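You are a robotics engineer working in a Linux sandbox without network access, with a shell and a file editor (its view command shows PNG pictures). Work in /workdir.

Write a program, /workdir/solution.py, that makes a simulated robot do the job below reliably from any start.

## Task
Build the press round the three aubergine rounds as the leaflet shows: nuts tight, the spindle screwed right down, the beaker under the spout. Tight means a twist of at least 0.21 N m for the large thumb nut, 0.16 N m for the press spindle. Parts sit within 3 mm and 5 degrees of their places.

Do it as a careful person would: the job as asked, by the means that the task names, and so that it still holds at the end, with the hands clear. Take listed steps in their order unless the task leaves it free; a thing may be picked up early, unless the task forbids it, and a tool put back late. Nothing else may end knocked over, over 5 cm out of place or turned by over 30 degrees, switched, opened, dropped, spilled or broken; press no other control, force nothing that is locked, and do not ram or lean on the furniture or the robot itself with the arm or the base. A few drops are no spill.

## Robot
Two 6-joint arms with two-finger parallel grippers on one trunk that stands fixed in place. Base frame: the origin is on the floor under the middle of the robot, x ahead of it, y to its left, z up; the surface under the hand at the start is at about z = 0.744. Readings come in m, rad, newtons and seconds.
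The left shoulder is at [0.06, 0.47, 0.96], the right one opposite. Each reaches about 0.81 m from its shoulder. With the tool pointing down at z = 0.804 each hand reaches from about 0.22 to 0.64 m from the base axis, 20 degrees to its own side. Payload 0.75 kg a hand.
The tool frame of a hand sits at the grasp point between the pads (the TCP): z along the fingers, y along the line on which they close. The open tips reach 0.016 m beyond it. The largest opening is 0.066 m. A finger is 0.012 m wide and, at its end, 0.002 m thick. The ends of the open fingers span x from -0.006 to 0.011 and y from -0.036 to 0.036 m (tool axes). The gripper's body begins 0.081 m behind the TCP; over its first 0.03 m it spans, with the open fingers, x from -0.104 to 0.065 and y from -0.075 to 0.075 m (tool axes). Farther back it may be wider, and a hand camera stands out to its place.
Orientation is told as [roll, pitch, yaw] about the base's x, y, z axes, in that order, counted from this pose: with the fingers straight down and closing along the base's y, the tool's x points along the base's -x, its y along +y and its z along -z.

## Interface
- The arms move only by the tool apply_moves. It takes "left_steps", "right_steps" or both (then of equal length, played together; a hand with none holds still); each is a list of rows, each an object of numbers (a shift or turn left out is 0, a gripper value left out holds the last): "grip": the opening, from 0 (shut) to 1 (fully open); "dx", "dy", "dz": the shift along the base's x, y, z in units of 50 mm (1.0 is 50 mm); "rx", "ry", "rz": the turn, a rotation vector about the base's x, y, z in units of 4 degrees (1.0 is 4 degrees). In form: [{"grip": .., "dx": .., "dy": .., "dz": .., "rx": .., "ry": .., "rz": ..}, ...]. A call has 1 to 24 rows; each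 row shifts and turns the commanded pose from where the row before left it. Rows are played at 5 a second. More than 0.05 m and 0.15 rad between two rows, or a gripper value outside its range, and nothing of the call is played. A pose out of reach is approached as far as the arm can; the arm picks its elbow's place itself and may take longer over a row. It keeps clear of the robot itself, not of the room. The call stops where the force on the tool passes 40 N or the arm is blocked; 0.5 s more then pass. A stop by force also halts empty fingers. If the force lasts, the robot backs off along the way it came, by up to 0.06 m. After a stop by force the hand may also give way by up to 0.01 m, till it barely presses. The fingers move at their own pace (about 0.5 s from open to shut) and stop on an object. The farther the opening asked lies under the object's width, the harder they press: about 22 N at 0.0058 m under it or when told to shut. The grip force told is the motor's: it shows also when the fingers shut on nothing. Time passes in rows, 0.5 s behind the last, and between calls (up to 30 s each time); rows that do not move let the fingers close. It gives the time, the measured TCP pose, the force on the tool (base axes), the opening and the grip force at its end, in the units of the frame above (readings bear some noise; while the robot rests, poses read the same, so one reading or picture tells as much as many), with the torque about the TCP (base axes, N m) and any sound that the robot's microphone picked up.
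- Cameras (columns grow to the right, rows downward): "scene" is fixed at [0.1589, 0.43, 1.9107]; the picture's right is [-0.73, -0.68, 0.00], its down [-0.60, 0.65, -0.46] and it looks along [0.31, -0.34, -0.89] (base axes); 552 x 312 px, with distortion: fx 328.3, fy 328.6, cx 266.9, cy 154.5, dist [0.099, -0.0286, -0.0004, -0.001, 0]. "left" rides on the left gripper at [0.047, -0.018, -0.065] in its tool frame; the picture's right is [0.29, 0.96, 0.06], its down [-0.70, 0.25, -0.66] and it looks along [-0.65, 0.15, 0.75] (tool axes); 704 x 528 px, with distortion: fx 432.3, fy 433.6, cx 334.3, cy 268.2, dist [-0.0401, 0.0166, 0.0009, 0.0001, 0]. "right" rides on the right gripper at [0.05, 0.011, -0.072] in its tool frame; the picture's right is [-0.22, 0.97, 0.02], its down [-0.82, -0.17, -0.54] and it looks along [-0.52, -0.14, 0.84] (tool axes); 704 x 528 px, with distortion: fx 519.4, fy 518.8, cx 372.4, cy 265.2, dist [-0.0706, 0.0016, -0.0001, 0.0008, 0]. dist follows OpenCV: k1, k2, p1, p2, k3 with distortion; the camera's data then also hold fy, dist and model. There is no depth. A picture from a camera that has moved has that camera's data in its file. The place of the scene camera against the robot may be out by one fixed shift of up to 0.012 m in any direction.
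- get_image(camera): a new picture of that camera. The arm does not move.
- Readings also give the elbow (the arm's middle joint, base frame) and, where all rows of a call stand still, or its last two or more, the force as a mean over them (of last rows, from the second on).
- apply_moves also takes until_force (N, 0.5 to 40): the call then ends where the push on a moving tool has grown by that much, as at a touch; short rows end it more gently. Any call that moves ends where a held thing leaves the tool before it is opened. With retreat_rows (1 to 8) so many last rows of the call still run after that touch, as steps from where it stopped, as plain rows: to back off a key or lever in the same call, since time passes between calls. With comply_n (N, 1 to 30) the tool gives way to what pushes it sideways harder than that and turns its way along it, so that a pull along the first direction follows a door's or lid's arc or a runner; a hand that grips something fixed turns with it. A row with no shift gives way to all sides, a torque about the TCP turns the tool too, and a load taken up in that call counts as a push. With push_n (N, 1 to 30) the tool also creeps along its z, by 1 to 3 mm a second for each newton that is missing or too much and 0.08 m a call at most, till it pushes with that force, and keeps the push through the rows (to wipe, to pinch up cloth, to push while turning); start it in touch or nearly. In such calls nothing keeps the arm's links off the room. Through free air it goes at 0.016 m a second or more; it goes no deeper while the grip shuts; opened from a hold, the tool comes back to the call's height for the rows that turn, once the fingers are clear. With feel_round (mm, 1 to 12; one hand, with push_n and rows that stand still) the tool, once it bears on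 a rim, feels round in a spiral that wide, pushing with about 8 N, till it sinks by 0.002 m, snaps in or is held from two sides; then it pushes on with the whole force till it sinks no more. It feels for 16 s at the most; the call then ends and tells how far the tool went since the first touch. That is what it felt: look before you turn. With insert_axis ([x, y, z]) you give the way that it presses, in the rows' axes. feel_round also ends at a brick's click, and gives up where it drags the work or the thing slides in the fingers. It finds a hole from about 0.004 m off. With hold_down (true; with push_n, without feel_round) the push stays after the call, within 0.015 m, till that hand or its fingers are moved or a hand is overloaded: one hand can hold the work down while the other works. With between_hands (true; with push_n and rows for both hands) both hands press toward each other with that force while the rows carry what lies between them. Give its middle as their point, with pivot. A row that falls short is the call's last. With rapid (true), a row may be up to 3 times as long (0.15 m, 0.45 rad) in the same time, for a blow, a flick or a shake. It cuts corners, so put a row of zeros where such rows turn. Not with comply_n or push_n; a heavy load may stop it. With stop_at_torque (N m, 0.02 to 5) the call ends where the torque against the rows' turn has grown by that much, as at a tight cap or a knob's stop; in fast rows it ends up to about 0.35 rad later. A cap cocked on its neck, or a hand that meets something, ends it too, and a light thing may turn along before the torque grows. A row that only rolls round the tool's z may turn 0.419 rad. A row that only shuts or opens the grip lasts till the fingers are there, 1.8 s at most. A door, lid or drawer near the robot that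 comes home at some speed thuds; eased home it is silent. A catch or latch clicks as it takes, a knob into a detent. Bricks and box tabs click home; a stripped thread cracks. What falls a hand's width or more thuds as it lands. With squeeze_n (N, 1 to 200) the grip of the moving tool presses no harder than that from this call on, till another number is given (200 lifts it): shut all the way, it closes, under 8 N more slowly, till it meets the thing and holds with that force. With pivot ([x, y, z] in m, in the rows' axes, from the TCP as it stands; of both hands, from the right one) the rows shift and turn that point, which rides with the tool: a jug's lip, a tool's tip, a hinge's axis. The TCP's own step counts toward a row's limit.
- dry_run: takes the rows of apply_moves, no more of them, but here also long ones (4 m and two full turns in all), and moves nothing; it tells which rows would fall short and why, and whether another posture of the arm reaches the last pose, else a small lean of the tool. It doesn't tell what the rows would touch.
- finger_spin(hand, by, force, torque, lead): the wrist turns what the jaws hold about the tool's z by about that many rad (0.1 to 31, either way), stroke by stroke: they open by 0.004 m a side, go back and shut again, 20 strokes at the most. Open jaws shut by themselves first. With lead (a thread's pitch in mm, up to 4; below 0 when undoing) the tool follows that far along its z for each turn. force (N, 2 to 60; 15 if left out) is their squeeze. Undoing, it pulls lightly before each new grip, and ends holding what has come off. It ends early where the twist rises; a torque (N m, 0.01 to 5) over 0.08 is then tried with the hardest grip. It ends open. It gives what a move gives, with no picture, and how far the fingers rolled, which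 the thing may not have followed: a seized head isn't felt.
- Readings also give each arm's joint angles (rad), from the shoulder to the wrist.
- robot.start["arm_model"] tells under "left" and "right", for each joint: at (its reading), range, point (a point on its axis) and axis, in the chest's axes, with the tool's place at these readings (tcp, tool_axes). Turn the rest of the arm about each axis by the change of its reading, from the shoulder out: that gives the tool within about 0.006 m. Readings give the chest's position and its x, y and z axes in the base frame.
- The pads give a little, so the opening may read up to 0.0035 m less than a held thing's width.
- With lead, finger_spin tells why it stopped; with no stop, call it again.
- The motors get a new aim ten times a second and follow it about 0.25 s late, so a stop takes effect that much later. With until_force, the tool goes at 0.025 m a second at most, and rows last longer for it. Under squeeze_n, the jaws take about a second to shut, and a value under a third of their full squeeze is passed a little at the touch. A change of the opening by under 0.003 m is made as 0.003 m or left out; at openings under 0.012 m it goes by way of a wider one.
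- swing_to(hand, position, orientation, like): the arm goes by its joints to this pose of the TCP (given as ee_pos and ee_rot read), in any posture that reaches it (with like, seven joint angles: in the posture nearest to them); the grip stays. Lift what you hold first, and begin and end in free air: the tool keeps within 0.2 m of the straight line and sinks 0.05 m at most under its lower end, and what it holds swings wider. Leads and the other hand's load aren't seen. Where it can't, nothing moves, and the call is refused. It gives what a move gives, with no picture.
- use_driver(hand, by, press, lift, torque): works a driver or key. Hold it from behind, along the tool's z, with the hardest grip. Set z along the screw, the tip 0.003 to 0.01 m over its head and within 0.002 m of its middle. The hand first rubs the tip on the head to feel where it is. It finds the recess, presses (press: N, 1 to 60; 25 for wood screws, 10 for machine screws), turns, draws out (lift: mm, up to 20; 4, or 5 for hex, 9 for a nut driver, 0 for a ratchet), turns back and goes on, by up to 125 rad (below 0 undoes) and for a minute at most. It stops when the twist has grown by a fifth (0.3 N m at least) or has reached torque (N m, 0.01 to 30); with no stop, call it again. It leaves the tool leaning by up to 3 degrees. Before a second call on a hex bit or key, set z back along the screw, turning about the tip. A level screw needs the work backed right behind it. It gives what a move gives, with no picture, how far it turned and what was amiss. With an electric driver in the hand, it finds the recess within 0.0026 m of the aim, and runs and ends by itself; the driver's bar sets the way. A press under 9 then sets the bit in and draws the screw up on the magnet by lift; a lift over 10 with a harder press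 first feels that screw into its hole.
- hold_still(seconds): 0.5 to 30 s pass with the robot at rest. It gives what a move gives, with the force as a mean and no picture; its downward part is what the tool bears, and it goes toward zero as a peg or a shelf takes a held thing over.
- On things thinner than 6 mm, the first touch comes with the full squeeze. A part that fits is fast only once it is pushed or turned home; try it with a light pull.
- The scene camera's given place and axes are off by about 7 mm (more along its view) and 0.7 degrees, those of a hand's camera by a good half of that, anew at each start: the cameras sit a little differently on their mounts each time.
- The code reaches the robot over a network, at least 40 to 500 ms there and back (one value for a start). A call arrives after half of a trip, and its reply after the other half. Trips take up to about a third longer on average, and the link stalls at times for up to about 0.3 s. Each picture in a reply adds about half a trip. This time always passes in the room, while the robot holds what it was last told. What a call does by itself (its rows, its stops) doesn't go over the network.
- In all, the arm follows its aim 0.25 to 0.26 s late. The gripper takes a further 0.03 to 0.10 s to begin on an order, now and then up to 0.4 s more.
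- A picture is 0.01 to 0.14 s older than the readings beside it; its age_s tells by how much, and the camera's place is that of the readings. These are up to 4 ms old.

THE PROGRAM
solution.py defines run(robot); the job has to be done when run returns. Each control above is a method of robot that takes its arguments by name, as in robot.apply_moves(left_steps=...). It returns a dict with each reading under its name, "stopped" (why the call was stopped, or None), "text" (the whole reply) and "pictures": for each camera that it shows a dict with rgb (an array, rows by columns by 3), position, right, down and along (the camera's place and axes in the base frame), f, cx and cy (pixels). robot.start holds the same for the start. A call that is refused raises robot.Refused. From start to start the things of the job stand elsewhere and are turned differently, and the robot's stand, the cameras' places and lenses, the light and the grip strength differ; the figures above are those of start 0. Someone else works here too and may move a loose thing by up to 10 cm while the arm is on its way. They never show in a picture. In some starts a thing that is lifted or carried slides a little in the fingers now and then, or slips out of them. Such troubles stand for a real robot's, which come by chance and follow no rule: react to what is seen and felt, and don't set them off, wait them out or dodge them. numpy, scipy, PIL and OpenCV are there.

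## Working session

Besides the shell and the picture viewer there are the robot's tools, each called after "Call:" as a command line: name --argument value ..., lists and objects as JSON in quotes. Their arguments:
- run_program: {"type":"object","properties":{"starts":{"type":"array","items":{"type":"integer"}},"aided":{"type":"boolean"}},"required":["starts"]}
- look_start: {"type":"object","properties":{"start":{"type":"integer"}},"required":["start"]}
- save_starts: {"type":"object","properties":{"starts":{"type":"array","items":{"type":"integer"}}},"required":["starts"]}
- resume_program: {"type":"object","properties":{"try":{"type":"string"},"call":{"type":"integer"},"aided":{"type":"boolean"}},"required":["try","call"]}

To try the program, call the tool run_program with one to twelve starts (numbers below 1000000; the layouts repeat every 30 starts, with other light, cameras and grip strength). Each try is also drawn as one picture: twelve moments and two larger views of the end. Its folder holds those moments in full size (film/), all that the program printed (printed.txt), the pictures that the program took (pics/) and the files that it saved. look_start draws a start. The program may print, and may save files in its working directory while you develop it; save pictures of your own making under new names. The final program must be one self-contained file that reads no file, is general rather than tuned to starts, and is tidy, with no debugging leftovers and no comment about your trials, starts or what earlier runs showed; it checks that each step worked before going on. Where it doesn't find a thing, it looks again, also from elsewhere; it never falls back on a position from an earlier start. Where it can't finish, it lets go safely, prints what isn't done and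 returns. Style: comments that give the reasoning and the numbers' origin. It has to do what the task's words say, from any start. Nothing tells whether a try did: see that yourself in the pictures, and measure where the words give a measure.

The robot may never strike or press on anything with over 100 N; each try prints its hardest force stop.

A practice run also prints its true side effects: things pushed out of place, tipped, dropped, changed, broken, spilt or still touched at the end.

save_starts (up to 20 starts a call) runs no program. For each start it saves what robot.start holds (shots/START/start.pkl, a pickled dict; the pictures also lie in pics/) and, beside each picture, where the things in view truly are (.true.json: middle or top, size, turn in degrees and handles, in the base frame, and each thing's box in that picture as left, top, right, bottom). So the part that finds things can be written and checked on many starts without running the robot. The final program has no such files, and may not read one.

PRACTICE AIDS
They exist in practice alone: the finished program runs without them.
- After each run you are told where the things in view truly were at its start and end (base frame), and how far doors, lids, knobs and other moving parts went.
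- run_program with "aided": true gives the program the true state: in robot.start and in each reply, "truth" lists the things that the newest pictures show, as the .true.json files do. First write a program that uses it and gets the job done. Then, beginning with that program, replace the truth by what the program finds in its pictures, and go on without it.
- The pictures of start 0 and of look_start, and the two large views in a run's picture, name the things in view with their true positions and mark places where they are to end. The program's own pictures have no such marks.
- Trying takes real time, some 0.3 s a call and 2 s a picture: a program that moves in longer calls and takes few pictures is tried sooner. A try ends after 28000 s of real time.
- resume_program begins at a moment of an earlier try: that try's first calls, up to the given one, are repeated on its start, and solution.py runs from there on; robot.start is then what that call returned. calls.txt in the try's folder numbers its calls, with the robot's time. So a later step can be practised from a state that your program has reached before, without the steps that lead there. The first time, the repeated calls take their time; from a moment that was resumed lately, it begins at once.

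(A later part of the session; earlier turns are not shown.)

```bash
cd /workdir; ls; ls src dev; wc -l src/*.py solution.py; cat build.sh
```

```text
build.sh
dev
pics
runs
shots
solution.py
src
start0
tile.py
tmp
dev:
d.py
e1.py
e2.py
e3.py
e4.py
e5.py
e6.py
e7.py
e8.py
ed.py
f1.py
h.py
k.py
k1.py
k2.py
k3.py
l1.py
l2.py
l3.py
leaf.py
lg.sh
m1.py
m2.py
p1.py
p2.py
p3.py
p4.py
parts.py
plot.py
q1.py
q2.py
q3.py
q4.py
r0.py
r1.py
r2.py
r3.py
s1.py
s10.py
s11.py
s12.py
s13.py
s14.py
s15.py
s16.py
s2.py
s3.py
s4.py
s5.py
s6.py
s7.py
s8.py
s9.py
t.py
th.py
tr.sh
u1.py
u2.py
v0.py
vw.py
x0.py

src:
10_geometry.py
20_shapes.py
30_vision.py
35_finding.py
40_kinematics.py
50_arms.py
60_room.py
62_kinds.py
65_planning.py
70_bench.py
80_handling.py
90_job.py
   224 src/10_geometry.py
   114 src/20_shapes.py
   256 src/30_vision.py
    92 src/35_finding.py
    78 src/40_kinematics.py
   260 src/50_arms.py
   206 src/60_room.py
   141 src/62_kinds.py
   117 src/65_planning.py
   267 src/70_bench.py
   285 src/80_handling.py
   137 src/90_job.py
  2269 solution.py
  4446 total
#!/bin/bash
# ./build.sh [extra dev files...]
cd /workdir; python - "$@" <<'P'
import sys,glob
open('solution.py','w').write('\n\n\n'.join(open(f).read().strip('\n') for f in sorted(glob.glob('src/*.py'))+sys.argv[1:])+'\n')
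compile(open('solution.py').read(),'solution.py','exec')
P
wc -l solution.py
```

```bash
cd /workdir; cat src/90_job.py; cat dev/r1.py; cat dev/h.py
```

```text
# ---------------------------------------------------------------- the job

# Where the press may be built: mm ahead and to the left of its place, and degrees turned. Its middle stays
# 45 mm behind the board's edge, and its foot clear of the racks.
WORK_PLACES = ((-90, 0, 0), (-92, 15, 10), (-95, 20, 19))


class Builder(Handler):
    def __init__(self, rig):
        super().__init__(rig)
        self.steps = [("find the parts", self.survey), ("build the press", self.plan_steps)]

    def plan_steps(self):
        """The press stands at the edge of reach, so it is drawn nearer, built, and slid back to where it stood."""
        nearer, orders = self.work_place()
        self.steps.append(("draw the press nearer", self.slide_press, nearer))
        for kind in self.kinds:
            for place in orders[kind]:
                self.steps.append((f"fit {kind.name}", self.fit, kind, place))
                if kind.pitch:
                    self.steps.append((f"tighten {kind.name}", self.tighten, kind, place))
        self.steps.insert(-1, ("slide the press back", self.slide_press, self.press.T))

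    def work_place(self):
        """Where the hands can best reach into the press, and the order of each kind's places there."""
        options = []
        for x, y, yaw in WORK_PLACES:
            press = self.board.T @ shift(*np.multiply((x, y), self.board.shape.mm)) @ turn(UP, yaw * DEG)
            bodies, orders, total = [self.board, Body(self.press.shape, press)], {}, 0.15 * yaw
            for kind in self.kinds:
                orders[kind], costs = easiest_order(self.rig.arms, kind, press, bodies)
                bodies += [Body(kind.shape, press @ place) for place in kind.places]
                total += sum(costs)
            options.append((total, press, orders))
        note("work places", [option[0] for option in options])
        return min(options, key=lambda option: option[0])[1:]

    def examine(self, arm, part, place, above=0.0):
        """Look how a part sits that should be so high above its place. Tells whether it is home."""
        kind = part.kind
        self.park(arm.other)
        part.T = self.press.T @ place @ shift(z=above)
        pictures = self.inspect(arm, part.sample(), [0.17 + kind.radius] * 2, 40 * DEG, part)
        self.register(pictures)
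        part.T = self.press.T @ place @ shift(z=above)
        spread = doubt((1, 1, 2.5), 0.8, lever=part.T[:3, 3] - part.middle)
        if self.follow_part(pictures, part, spread) < 0.25:
            raise Lost(part)
        off, askew = kind.misfit(part.T, self.press.T @ place)
        note("checked", off * 1000, askew / DEG, put(inv(self.press.T @ place), part.T[:3, 3]) * 1000)
        return off < 2.4 * MM and askew < 4 * DEG

    def fetch(self, kind, place):
        """Get a part of this kind into a hand that can fit it."""
        loose = [part for part in self.parts if part.kind is kind and part.place is None]
        if not loose:
            self.hunt(kind, put(self.board.T, [0.12, 0.35 if kind.side == "left" else -0.3, 0]))
            loose = self.parts[-1:]
        # One that has come to lie in the press is in the way of any other.
        strays = [part for part in loose if norm((part.middle - self.press.T[:3, 3])[:2]) < 0.1]
        legs = {part: self.plan(part, place) for part in strays or loose}
        part = min(legs, key=lambda part: legs[part].cost)
        leg = legs[part]
        for _ in range(4):
            self.park(leg.arm.other)
            self.locate(leg.arm, part, leg.pose)
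            leg = self.plan(part, place)
            if leg.cost > HOPELESS:
                raise Mishap(f"no hand can take the {kind.name} to its place")
            self.park(leg.arm.other)
            self.pick(part, leg)
            if leg.spot is None:
                return leg.arm
            self.set_down(leg.arm, leg.spot)
            leg = self.plan(part, place)
        raise Mishap(f"the {kind.name} does not come into a good grip")

    def fit(self, kind, place):
        arm = self.fetch(kind, place)
        part = arm.held
        self.insert(arm, place)
        home = self.examine(arm.other, part, place, 5.5 * kind.pitch)
        # A screwed part only has to stand on its thread so far, some five turns from home.
        x, y, z = put(inv(self.press.T @ place), part.T[:3, 3])
        if not home and not (kind.pitch and np.hypot(x, y) < 2.4 * MM and z < kind.drop + 2 * MM):
            raise Mishap(f"the {kind.name} does not sit in its place")
        part.place = place

    def tighten(self, kind, place):
        part = next(part for part in self.parts if part.place is place)
        tight = self.screw(part)
        home = self.examine(self.nearer_arm(part.middle).other, part, place)
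        if not (tight and home):
            raise Mishap(f"the {kind.name} is not tight")

    def recover(self, lost=None):
        """Get the hands empty and clear, and find what has gone astray."""
        if lost in self.parts:
            self.parts.remove(lost)
        for arm in self.rig.arms:
            if arm.held:
                self.park(arm.other)
                spots = self.spots(arm.held, self.heights(arm.held))
                self.set_down(arm, min(spots, key=lambda spot: self.best_turn(arm, spot, 0.025)[0]))
        for arm in self.rig.arms:
            self.park(arm)
        if lost:
            self.hunt(lost.kind, lost.middle)

    def persist(self, step, *arguments):
        trouble = None
        for _ in range(5):
            try:
                if trouble:
                    self.recover(getattr(trouble, "part", None))
                return step(*arguments)
            except Mishap as mishap:
                note("MISHAP", mishap, [l.split()[-1] for l in traceback.format_exc().split("\n") if l.startswith("  File")])
                trouble = mishap
        raise trouble

    def build(self):
        try:
            while self.steps:
                self.persist(*self.steps[0][1:])
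                del self.steps[0]
                checkpoint(self)
        except Mishap as mishap:
            print(f"Stopped: {mishap}. Not done:", ", ".join(step[0] for step in self.steps))
        try:
            self.persist(self.recover)
        except Mishap as mishap:
            print(f"The hands could not be cleared: {mishap}")


def run(robot):
    Builder(Rig(robot)).build()
def run(robot):
    b=Builder(Rig(Counted(robot)))
    try: b.build()
    except Exception as e: note(traceback.format_exc()); print(repr(e))
    save(b,'end')
# ---- dev harness
import pickle,time,traceback,os
LOG=open('log.txt','w'); CALLS=[0]; T0=time.time(); SHOWN=[0]
np.set_printoptions(precision=2,suppress=True,linewidth=250)
def _f(a):
    if isinstance(a,(float,np.floating)): return f'{a:.3f}'
    if isinstance(a,list) and a and isinstance(a[0],(float,np.floating)): return str(np.array(a))
    return str(a)
def note(*a,show=None):
    tag=''
    if show:
        pics,bodies,others=show; ims=[]
        for p in pics:
            im=(255*(p.rgb[...,::-1]/255.)**.8).astype(np.uint8).copy()
            for b in bodies:
                o=Outline(p,b,[*bodies,*others])
                if not len(o.pixels): continue
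                off,w=p.nearest_edges(o.pixels,o.normals,3)
                for u,of,ww in zip(o.pixels,off,w): cv2.circle(im,tuple(np.round(u*8).astype(int)),5,(0,255,0) if ww>0 and abs(of)<1 else (255,100,0),-1,cv2.LINE_AA,3)
            ims.append(im[::-1,::-1])
        tag=f'v{CALLS[0]:04d}.jpg'; cv2.imwrite(tag,np.hstack(ims),[1,88])
    print(f'{CALLS[0]} {time.time()-T0:.0f}s',*map(_f,a),tag,file=LOG,flush=True)
TRACE=open('trace.txt','w')
def trace(arm,path,touching,through):
    r=arm.rig.reply
    print(CALLS[0],f"{r['clock']:.0f}",arm.side[0],len(path),'T' if touching else 'F',int(through),gap(arm.T,arm.true_pose(path[-1]))*1000,'dq',(arm.q-path[-1])*1000,'way',arm.way.astype(int),'q',arm.q,'F',r[arm.side+'_contact_force'],r[arm.side+'_torque'],f'{arm.opening*1000:.1f}',file=TRACE,flush=True)
class Counted:
    def __init__(s,r): s.r=r; s.start=r.start; s.Refused=r.Refused
    def __getattr__(s,k):
        if k.startswith('__'): raise AttributeError(k)
        def f(**a):
            out=getattr(s.r,k)(**a); CALLS[0]+=1
            if out.get('stopped'): note('STOP',out['stopped'])
            t=out.get('text','')
            for l in t.split('\n'):
                if 'sound' in l.lower() or 'heard' in l.lower(): note('SOUND',l[:200])
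            if out.get('truth'):
                for t in out['truth']: print(CALLS[0],t,file=TR,flush=True)
            return out
        return f
    def __reduce__(s): return (int,(0,))
TR=open('truth.txt','w')
class _P(pickle.Pickler):
    def persistent_id(s,o):
        if isinstance(o,type) and globals().get(o.__name__) is o and o.__module__==Body.__module__: return o.__name__
class _U(pickle.Unpickler):
    def persistent_load(s,k): return globals()[k]
def save(b,name):
    _P(open(f'cp_{name}.pkl','wb')).dump((CALLS[0],b)); note('CHECKPOINT',name)
def checkpoint(b): save(b,f'{len(b.steps):02d}' if len(b.steps)!=1 or 'beaker' in b.steps[0][0] else 'survey'); note('NEXT',b.steps[:1] and b.steps[0][0])
def load(robot,f):
    CALLS[0],b=_U(open(f,'rb')).load(); b.rig.robot=Counted(robot); s=b.board.shape.mm/MM
    new={k.name:k for k in leaflet(s)}; b.kinds=list(new.values()); b.press.shape=base_shape(s); b.board.shape=board_shape(s)
    if any(k in f for k in ('019_','020_')):
        for o in (b.press,b.board): o.T=shift(z=-1.9*s*MM)@o.T
        for p in b.parts:
            if p.place is not None: p.place=shift(z=1.9*s*MM)@p.place
            elif p not in (b.rig.left.held,b.rig.right.held): p.T=shift(z=-1.2*MM)@p.T
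        if hasattr(b,'pl'): b.pl=shift(z=1.9*s*MM)@b.pl
    for p in b.parts: p.kind=new[p.kind.name]; p.shape=p.kind.shape
    b.steps=[tuple(new[a.name] if isinstance(a,Kind) else a for a in st) for st in b.steps]
    return b
```

```bash
cd /workdir; cat src/80_handling.py
```

```text
# ---------------------------------------------------------------- taking and placing

BEFORE_POST = shift(z=-0.06)


def way_out(T):
    """The steepest direction in which the fingers slide off what lies between them."""
    return unit(UP - T[2, 1] * T[:3, 1])


class Handler(Bench):
    def go(self, arm, T, step=0.012, **how):
        if not arm.go(T, step, **how):
            raise Mishap(f"the {arm.side} arm was stopped")

    def hover(self, arm, T, within=1.8 * MM):
        for _ in range(4):
            miss = gap(arm.T, T)
            if norm(miss[:3]) + 0.05 * norm(miss[3:]) < within:
                break
            self.go(arm, T)

    def follow_part(self, pictures, part, spread):
        """Fit a part's pose. It has mostly stirred very little, but now and then a lot. Tells how well it shows."""
        others, before, fits = self.around(part.middle), part.T, []
        for wider, tries in ((1, 1500), (3, 4000), (8, 8000)):
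            part.T = before
            fits.append((match(pictures, part, part.unsure(wider * spread), others, tries) - 0.03 * np.log(wider), part.T))
            if fits[-1][0] > 0.55:
                break
        score, part.T = max(fits, key=lambda fit: fit[0])
        note("followed", part.kind.name, [fit[0] for fit in fits], gap(part.T, before) * 1000, show=(pictures, [part, self.press], others))
        return score

    def locate(self, arm, part, then=None):
        """Look at a loose part from close by."""
        size, rocks = part.kind.radius, part.kind.rocks / 3
        pictures = self.inspect(arm, part.sample(), [0.19 + 0.6 * size, 0.13 + 0.8 * size], 62 * DEG, part, then)
        spread = doubt((2, 2, 0.7), (rocks, rocks, 3), lever=part.T[:3, 3] - part.middle)
        # Someone may have moved it between the two pictures.
        if self.follow_part(pictures, part, spread) < 0.3 or not self.still_there(pictures[-1], part):
            raise Lost(part)
        self.settle(part)

    def still_there(self, picture, part):
        seen, others = Body(part.shape, part.T), [body for body in self.around(part.middle) if body is not part]
        search([picture], seen, doubt(1, 0.5), others, 400)
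        score, count = agreement([picture], seen, others)
        note("glance", score, count)
        return count < 15 or score > 0.15

    def spots(self, part, heights):
        """Poses on the free table before the board in which the part could be set down, to be taken anew."""
        kind, spots = part.kind, []
        for (x, y), rest in itertools.product(((0.27, 0.1), (0.27, -0.1), (0.3, 0.27), (0.3, -0.27)), kind.steady):
            yaws = np.arange(0, max(kind.period(rest) - 0.01, 0.01), np.pi / 4)
            spots += [shift(x, y, self.table) @ turn(UP, yaw) @ rest for yaw in yaws]
        spots = np.array(spots)
        return spots[heights.clearance(shift(z=13 * MM) @ spots, kind.points) >= 12]

    def plan(self, part, place):
        kind, heights = part.kind, self.heights(part)
        goal, rise = self.press.T @ place @ shift(z=kind.drop), kind.clear - place[2, 3] - kind.drop
        return first_leg(self.rig.arms, part, goal, rise, heights, self.spots(part, heights))

    def pick(self, part, leg):
        arm, grasp = leg.arm, leg.grasp
        out = way_out(leg.pose)
        above = shift(*25 * MM * out) @ leg.pose
        arm.grip(grasp.opening(5) * MM)
        self.move(arm, above)
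        self.hover(arm, above, 2.5 * MM)
        note("plan", part.kind.name, arm.side, leg.cost, grasp.width * 1000, grasp.tool[:3, 2], leg.pose[:3, 2], leg.spot is not None)
        if not self.still_there(arm.look(), part):
            raise Lost(part)
        self.go(arm, leg.pose, 0.007, touching=True)
        if norm(gap(arm.T, leg.pose)[:3]) > 1.6 * MM:
            arm.learn_lag(0.1)
            self.go(arm, leg.pose, touching=True)
        note("at grasp", gap(arm.T, leg.pose) * 1000)
        arm.grip(0, part.kind.squeeze)
        note("gripped", arm.opening * 1000, grasp.width * 1000, gap(arm.T, leg.pose) * 1000)
        # Taken at a slant, the part may or may not have tipped into the grip.
        tipped = leg.pose @ inv(grasp.tool)
        slant = min((gap(T, tipped) for T in part.T @ part.kind.likes), key=norm)
        arm.held, arm.hold = part, inv(leg.pose) @ nudged(tipped, slant / 2)
        self.go(arm, shift(z=25 * MM) @ leg.pose, 0.008)
        self.check_grip(arm, grasp.width)

    def check_grip(self, arm, width):
        if not max(width - 4.5 * MM, 0.6 * MM) < arm.opening < width + 4.5 * MM:
            raise Mishap(f"the {arm.held.kind.name} is not in the fingers")

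    def measure(self, arm, at_press=True):
        """See how the held part sits, with the other hand's camera from two sides and with its own."""
        part = arm.held
        points = part.sample()
        # The picture has to show what lies just under the part, too.
        points = np.r_[points, points[np.argsort(points[:, 2])[:4]] - 3 * MM * UP]
        pictures = self.inspect(arm.other, points, [0.16 + part.kind.radius] * 2, 35 * DEG, part) + [arm.look()]
        if at_press and not self.register(pictures):
            self.find_press(arm.other, (2, 8, 40))
        spread = doubt((1.3, 0.9, 1.3), (1, 2, 1), arm.T, part.T[:3, 3] - put(arm.T, PAD))
        if self.follow_part(pictures, part, spread) < 0.25:
            raise Mishap(f"the {part.kind.name} is not seen in the fingers")
        arm.hold = inv(arm.T) @ part.T

    def best_turn(self, arm, goal, rise):
        """Of the poses that are as good as the goal, the one that the hand can best bring the part to."""
        goals = goal @ arm.held.kind.likes
        opening = min(round(arm.opening / MM) + 5, 66)
        cost = strain(arm, goals @ inv(arm.hold), opening, self.heights(arm.held), rise)
        return cost.min(), arm.held.kind.likes[cost.argmin()]

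    def release(self, arm, spare=3.5 * MM):
        arm.grip(arm.opening + 2 * spare)
        part, arm.held = arm.held, None
        arm.go(shift(*25 * MM * way_out(arm.T)) @ arm.T, 0.008)
        return part

    def set_down(self, arm, spot):
        goal = spot @ self.best_turn(arm, spot, 0.025)[1]
        self.move(arm, shift(z=0.03) @ goal @ inv(arm.hold))
        self.measure(arm, at_press=False)
        self.park(arm.other)
        self.go(arm, shift(z=6 * MM) @ goal @ inv(arm.hold))
        self.go(arm, shift(z=-0.7 * MM) @ goal @ inv(arm.hold), 0.003, touching=True)
        self.release(arm, 6 * MM)

    def insert(self, arm, place):
        kind = arm.held.kind
        clear = kind.clear - place[2, 3]
        low = kind.entry - place[2, 3] + 4 * MM if kind.entry else 3.3 * MM

        def tool(height, aside=0.0):
            return self.press.T @ place @ shift(aside, 0, height) @ like @ inv(arm.hold)

        # If it turns out to have slid far in the fingers, the way down is planned and measured anew.
        for _ in range(3):
            cost, like = self.best_turn(arm, self.press.T @ place @ shift(z=kind.drop), clear - kind.drop)
            note("turn", cost)
            if cost > HOPELESS:
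                raise Mishap(f"the {kind.name} sits badly in the fingers")
            self.move(arm, tool(clear, kind.aside))
            self.measure(arm)
            if abs(gap(arm.T, tool(clear, kind.aside)) / np.repeat([8 * MM, 6 * DEG], 3)).max() < 1:
                break
        self.hover(arm, tool(clear, kind.aside))
        self.go(arm, tool(low, kind.aside), 0.016)
        if kind.entry:
            for attempt in range(3):
                if attempt or clear - low > 0.012:
                    self.hover(arm, tool(low), 2.5 * MM)
                    self.measure(arm)
                if self.peck(arm, tool(low - 4 * MM)):
                    break
            else:
                raise Mishap(f"the {kind.name} does not go in")
        # A part that nothing guides is set down anew till the hand has landed true.
        for _ in range(4):
            if not kind.drop:
                self.hover(arm, tool(3.3 * MM), 1.3 * MM)
            self.go(arm, tool(kind.drop - 0.5 * MM), 0.01, touching=True)
            note("placed", gap(arm.T, tool(kind.drop)) * 1000)
            if kind.drop or norm(gap(arm.T, tool(0))[:2]) < 1.4 * MM:
                break
        self.release(arm)

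    def peck(self, arm, mouth):
        """Dab the part down round the pose at which it meets its fit, till it goes in.

        Each dab lands a little off at random; where it was held up, the fit can't be, and the next goes
        where it is now likeliest. Tells whether it went in.
        """
        grid = np.moveaxis(np.mgrid[-4:4.1:0.2, -4:4.1:0.2], 0, -1) * MM
        belief, drift = (1 + (norm(grid) / MM) ** 2) ** -2, np.zeros(2)
        for _ in range(8):
            chance = cv2.GaussianBlur(belief, (0, 0), 3)
            aim = grid[np.unravel_index(chance.argmax(), chance.shape)]
            poses = [shift(*aim - drift, z * MM) @ mouth for z in (4, 4, 2, 0.5, -1, -3, -5, -5)]
            if not arm.follow(list(arm.joints(np.array(poses))), touching=True):
                raise Mishap(f"the {arm.side} arm was stopped")
            landed = put(arm.T @ arm.hold, np.zeros(3)) - put(mouth @ arm.hold, np.zeros(3))
            note("peck", aim * 1000, landed * 1000, self.rig.reply[arm.side + "_contact_force"])
            if landed[2] < -3 * MM:
                return True
            belief *= 1 - 0.85 * np.exp(-(norm(grid - landed[:2]) / (0.6 * MM)) ** 2)
            drift += 0.35 * (landed[:2] - aim)
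        return False

    def screw(self, part):
        """Turn a part down its thread, stroke by stroke. Tells whether it came tight.

        The fingers serve as a torque limiter. Only when the part stands fast can its corners prise them apart,
        which takes the squeeze times the length of a flat, and friction on top: over 0.25 N m for both threads.
        """
        kind, seat = part.kind, self.press.T @ part.place
        cost, arm, poses = best_stroke(self.rig.arms, kind, seat, self.heights(part))
        if cost > HOPELESS:
            raise Mishap(f"no hand can turn the {kind.name}")
        height, advance = max(part.T[2, 3] - seat[2, 3], 0), kind.pitch * (len(poses) - 1) / 48
        wide, flats = kind.pinches[0][2] * kind.shape.mm + 10 * MM, WIDEST
        note("strokes", arm.side, cost, len(poses), poses[0, :3, 2], height * 1000)
        self.park(arm.other)
        arm.grip(wide)
        self.move(arm, shift(z=height + 0.02) @ poses[0])
        for height in np.maximum(np.arange(height, -1.2 * kind.pitch, -advance), 0):
            self.hover(arm, shift(z=height + 0.5 * MM) @ poses[0], 2.2 * MM)
            arm.grip(0, kind.squeeze)
            path = list(arm.joints(shift(z=max(height - advance - 0.5 * MM, -0.3 * MM)) @ poses[1:]))
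            # Near the seat the fingers are read at three angles to the flats.
            for piece in np.split(path, sorted([4, len(path) - 4]) if height < kind.pitch else []):
                flats = min(flats, arm.opening)
                if not arm.follow([*piece, piece[-1]], touching=True) or flats < wide - 15 * MM:
                    raise Mishap(f"the {kind.name} does not turn in the fingers")
                note("turned", height * 1000, gap(arm.T, arm.true_pose(piece[-1])) * 1000, self.rig.reply[arm.side + "_torque"][2], arm.opening * 1000, self.rig.reply[arm.side + "_grip_force"])
                if height < kind.pitch and arm.opening > flats + 1.1 * MM:
                    arm.grip(wide)
                    return True
            arm.grip(wide)
            arm.follow(eased(arm.q, arm.joints(shift(z=height + 0.5 * MM) @ poses[-2::-1])))
        return False

    def handhold(self, arm, goal, opening):
        """The best grip low on the arm's own post for sliding the press, and the step to make."""
        mm = self.press.shape.mm
        toward, lean, height = (grid.ravel() for grid in np.meshgrid(
            np.arange(-40, 111, 10) * DEG, np.arange(20, 76, 5) * DEG, (82, 90, 98, 110)))
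        posts = np.outer(height, UP * mm) + arm.sign * POST_Y * mm * EY
        step = put(goal, posts[0]) - put(self.press.T, posts[0])
        poses = frames(leaned(-arm.sign * toward, lean), put(self.press.T, posts))
        heights = Heights([body for body in self.bodies if body not in self.built], self.table)
        built = cKDTree(np.concatenate([put(body.T, skin(body.shape.corners, 7 * MM)) for body in self.built]))
        on_the_way = [shift(*share * step) @ poses for share in np.linspace(0, 1, 9)]
        ends = [T @ nudged(np.eye(4), share * gap(BEFORE_POST, np.eye(4))) for T in on_the_way[::8] for share in (0, 0.5, 1)]
        cost = np.max([strain(arm, T, opening - 20, heights, 0) for T in on_the_way]
                      + [strain(arm, T, opening, heights, 0) for T in ends], 0)
        # From the side, a finger gets behind the post. The higher the grip, the sooner the press tips.
        cost += np.cos(toward) + 0.03 * (height - height.min())
        for T in (poses, self.press.T @ inv(goal) @ on_the_way[-1]):
            apart = built.query(put(T, hand_points(opening)[1]), distance_upper_bound=0.02)[0].min(1)
            cost += np.interp(apart / MM, (3, 4, 11), (HOPELESS, 15, 0))
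        if cost.min() > HOPELESS:
            raise Mishap(f"the {arm.side} hand finds no hold on the press")
        return poses[cost.argmin()], step

    def slide_press(self, goal):
        """Slide the press on its board with a hand on each post, or on the sleeve round it."""
        opening = 44 if len(self.built) > 4 else 36
        posts = np.multiply([(0, POST_Y, 0), (0, -POST_Y, 0)], self.press.shape.mm)
        for near_enough in (8, 8, 12, 18, 25):
            if norm(put(goal, posts) - put(self.press.T, posts)).max() < near_enough * MM:
                return
            holds = {arm: self.handhold(arm, goal, opening) for arm in self.rig.arms}
            self.park(self.rig.right)
            for arm, (pose, _) in holds.items():
                arm.grip(opening * MM)
                self.move(arm, pose @ BEFORE_POST)
                self.hover(arm, pose @ BEFORE_POST, 3 * MM)
                self.go(arm, pose, touching=True)
                note("handhold", arm.side, pose[:3, 2], leeway(arm.joints(pose)), gap(arm.T, pose) * 1000)
            for arm in holds:
                arm.grip(0)
            starts, steps = np.array([arm.T for arm in holds]), np.array([step for _, step in holds.values()])
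            done = 0 * steps
            # The soft arms trail their load: ask for that much more, and then take the strain off.
            for more, pace in ((1, 0.006), (2, 1), (0, 1)):
                aims = starts.copy()
                aims[:, :3, 3] += done + more * (steps - done)
                count = int(norm(steps).max() / pace) + 2
                through = self.rig.play({arm: list(arm.joints(np.linspace(frame(T[:3, :3], arm.T[:3, 3]), T, count)[1:]))
                                         for arm, T in zip(holds, aims)}, touching=True)
                done = (np.array([arm.T for arm in holds]) - starts)[:, :3, 3] * [1, 1, 0]
                note("slid", done.ravel() * 1000, steps.ravel() * 1000, [(self.rig.reply[arm.side + "_contact_force"], arm.opening) for arm in holds])
                if not through or norm(steps - done).max() > 0.025:
                    steps = done
            before, after = put(self.press.T, posts), put(self.press.T, posts) + done
            turned = heading(after[0] - after[1]) - heading(before[0] - before[1])
            self.set_press(nudged(self.press.T, np.r_[done.mean(0), turned * UP]))
            for arm in holds:
                arm.grip((opening + 6) * MM)
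            self.rig.play({arm: arm.line(arm.T @ BEFORE_POST, 0.015) for arm in holds})
            self.park(arm.other)
            self.find_press(arm, (8, 40))
        raise Mishap("the press does not slide")
```

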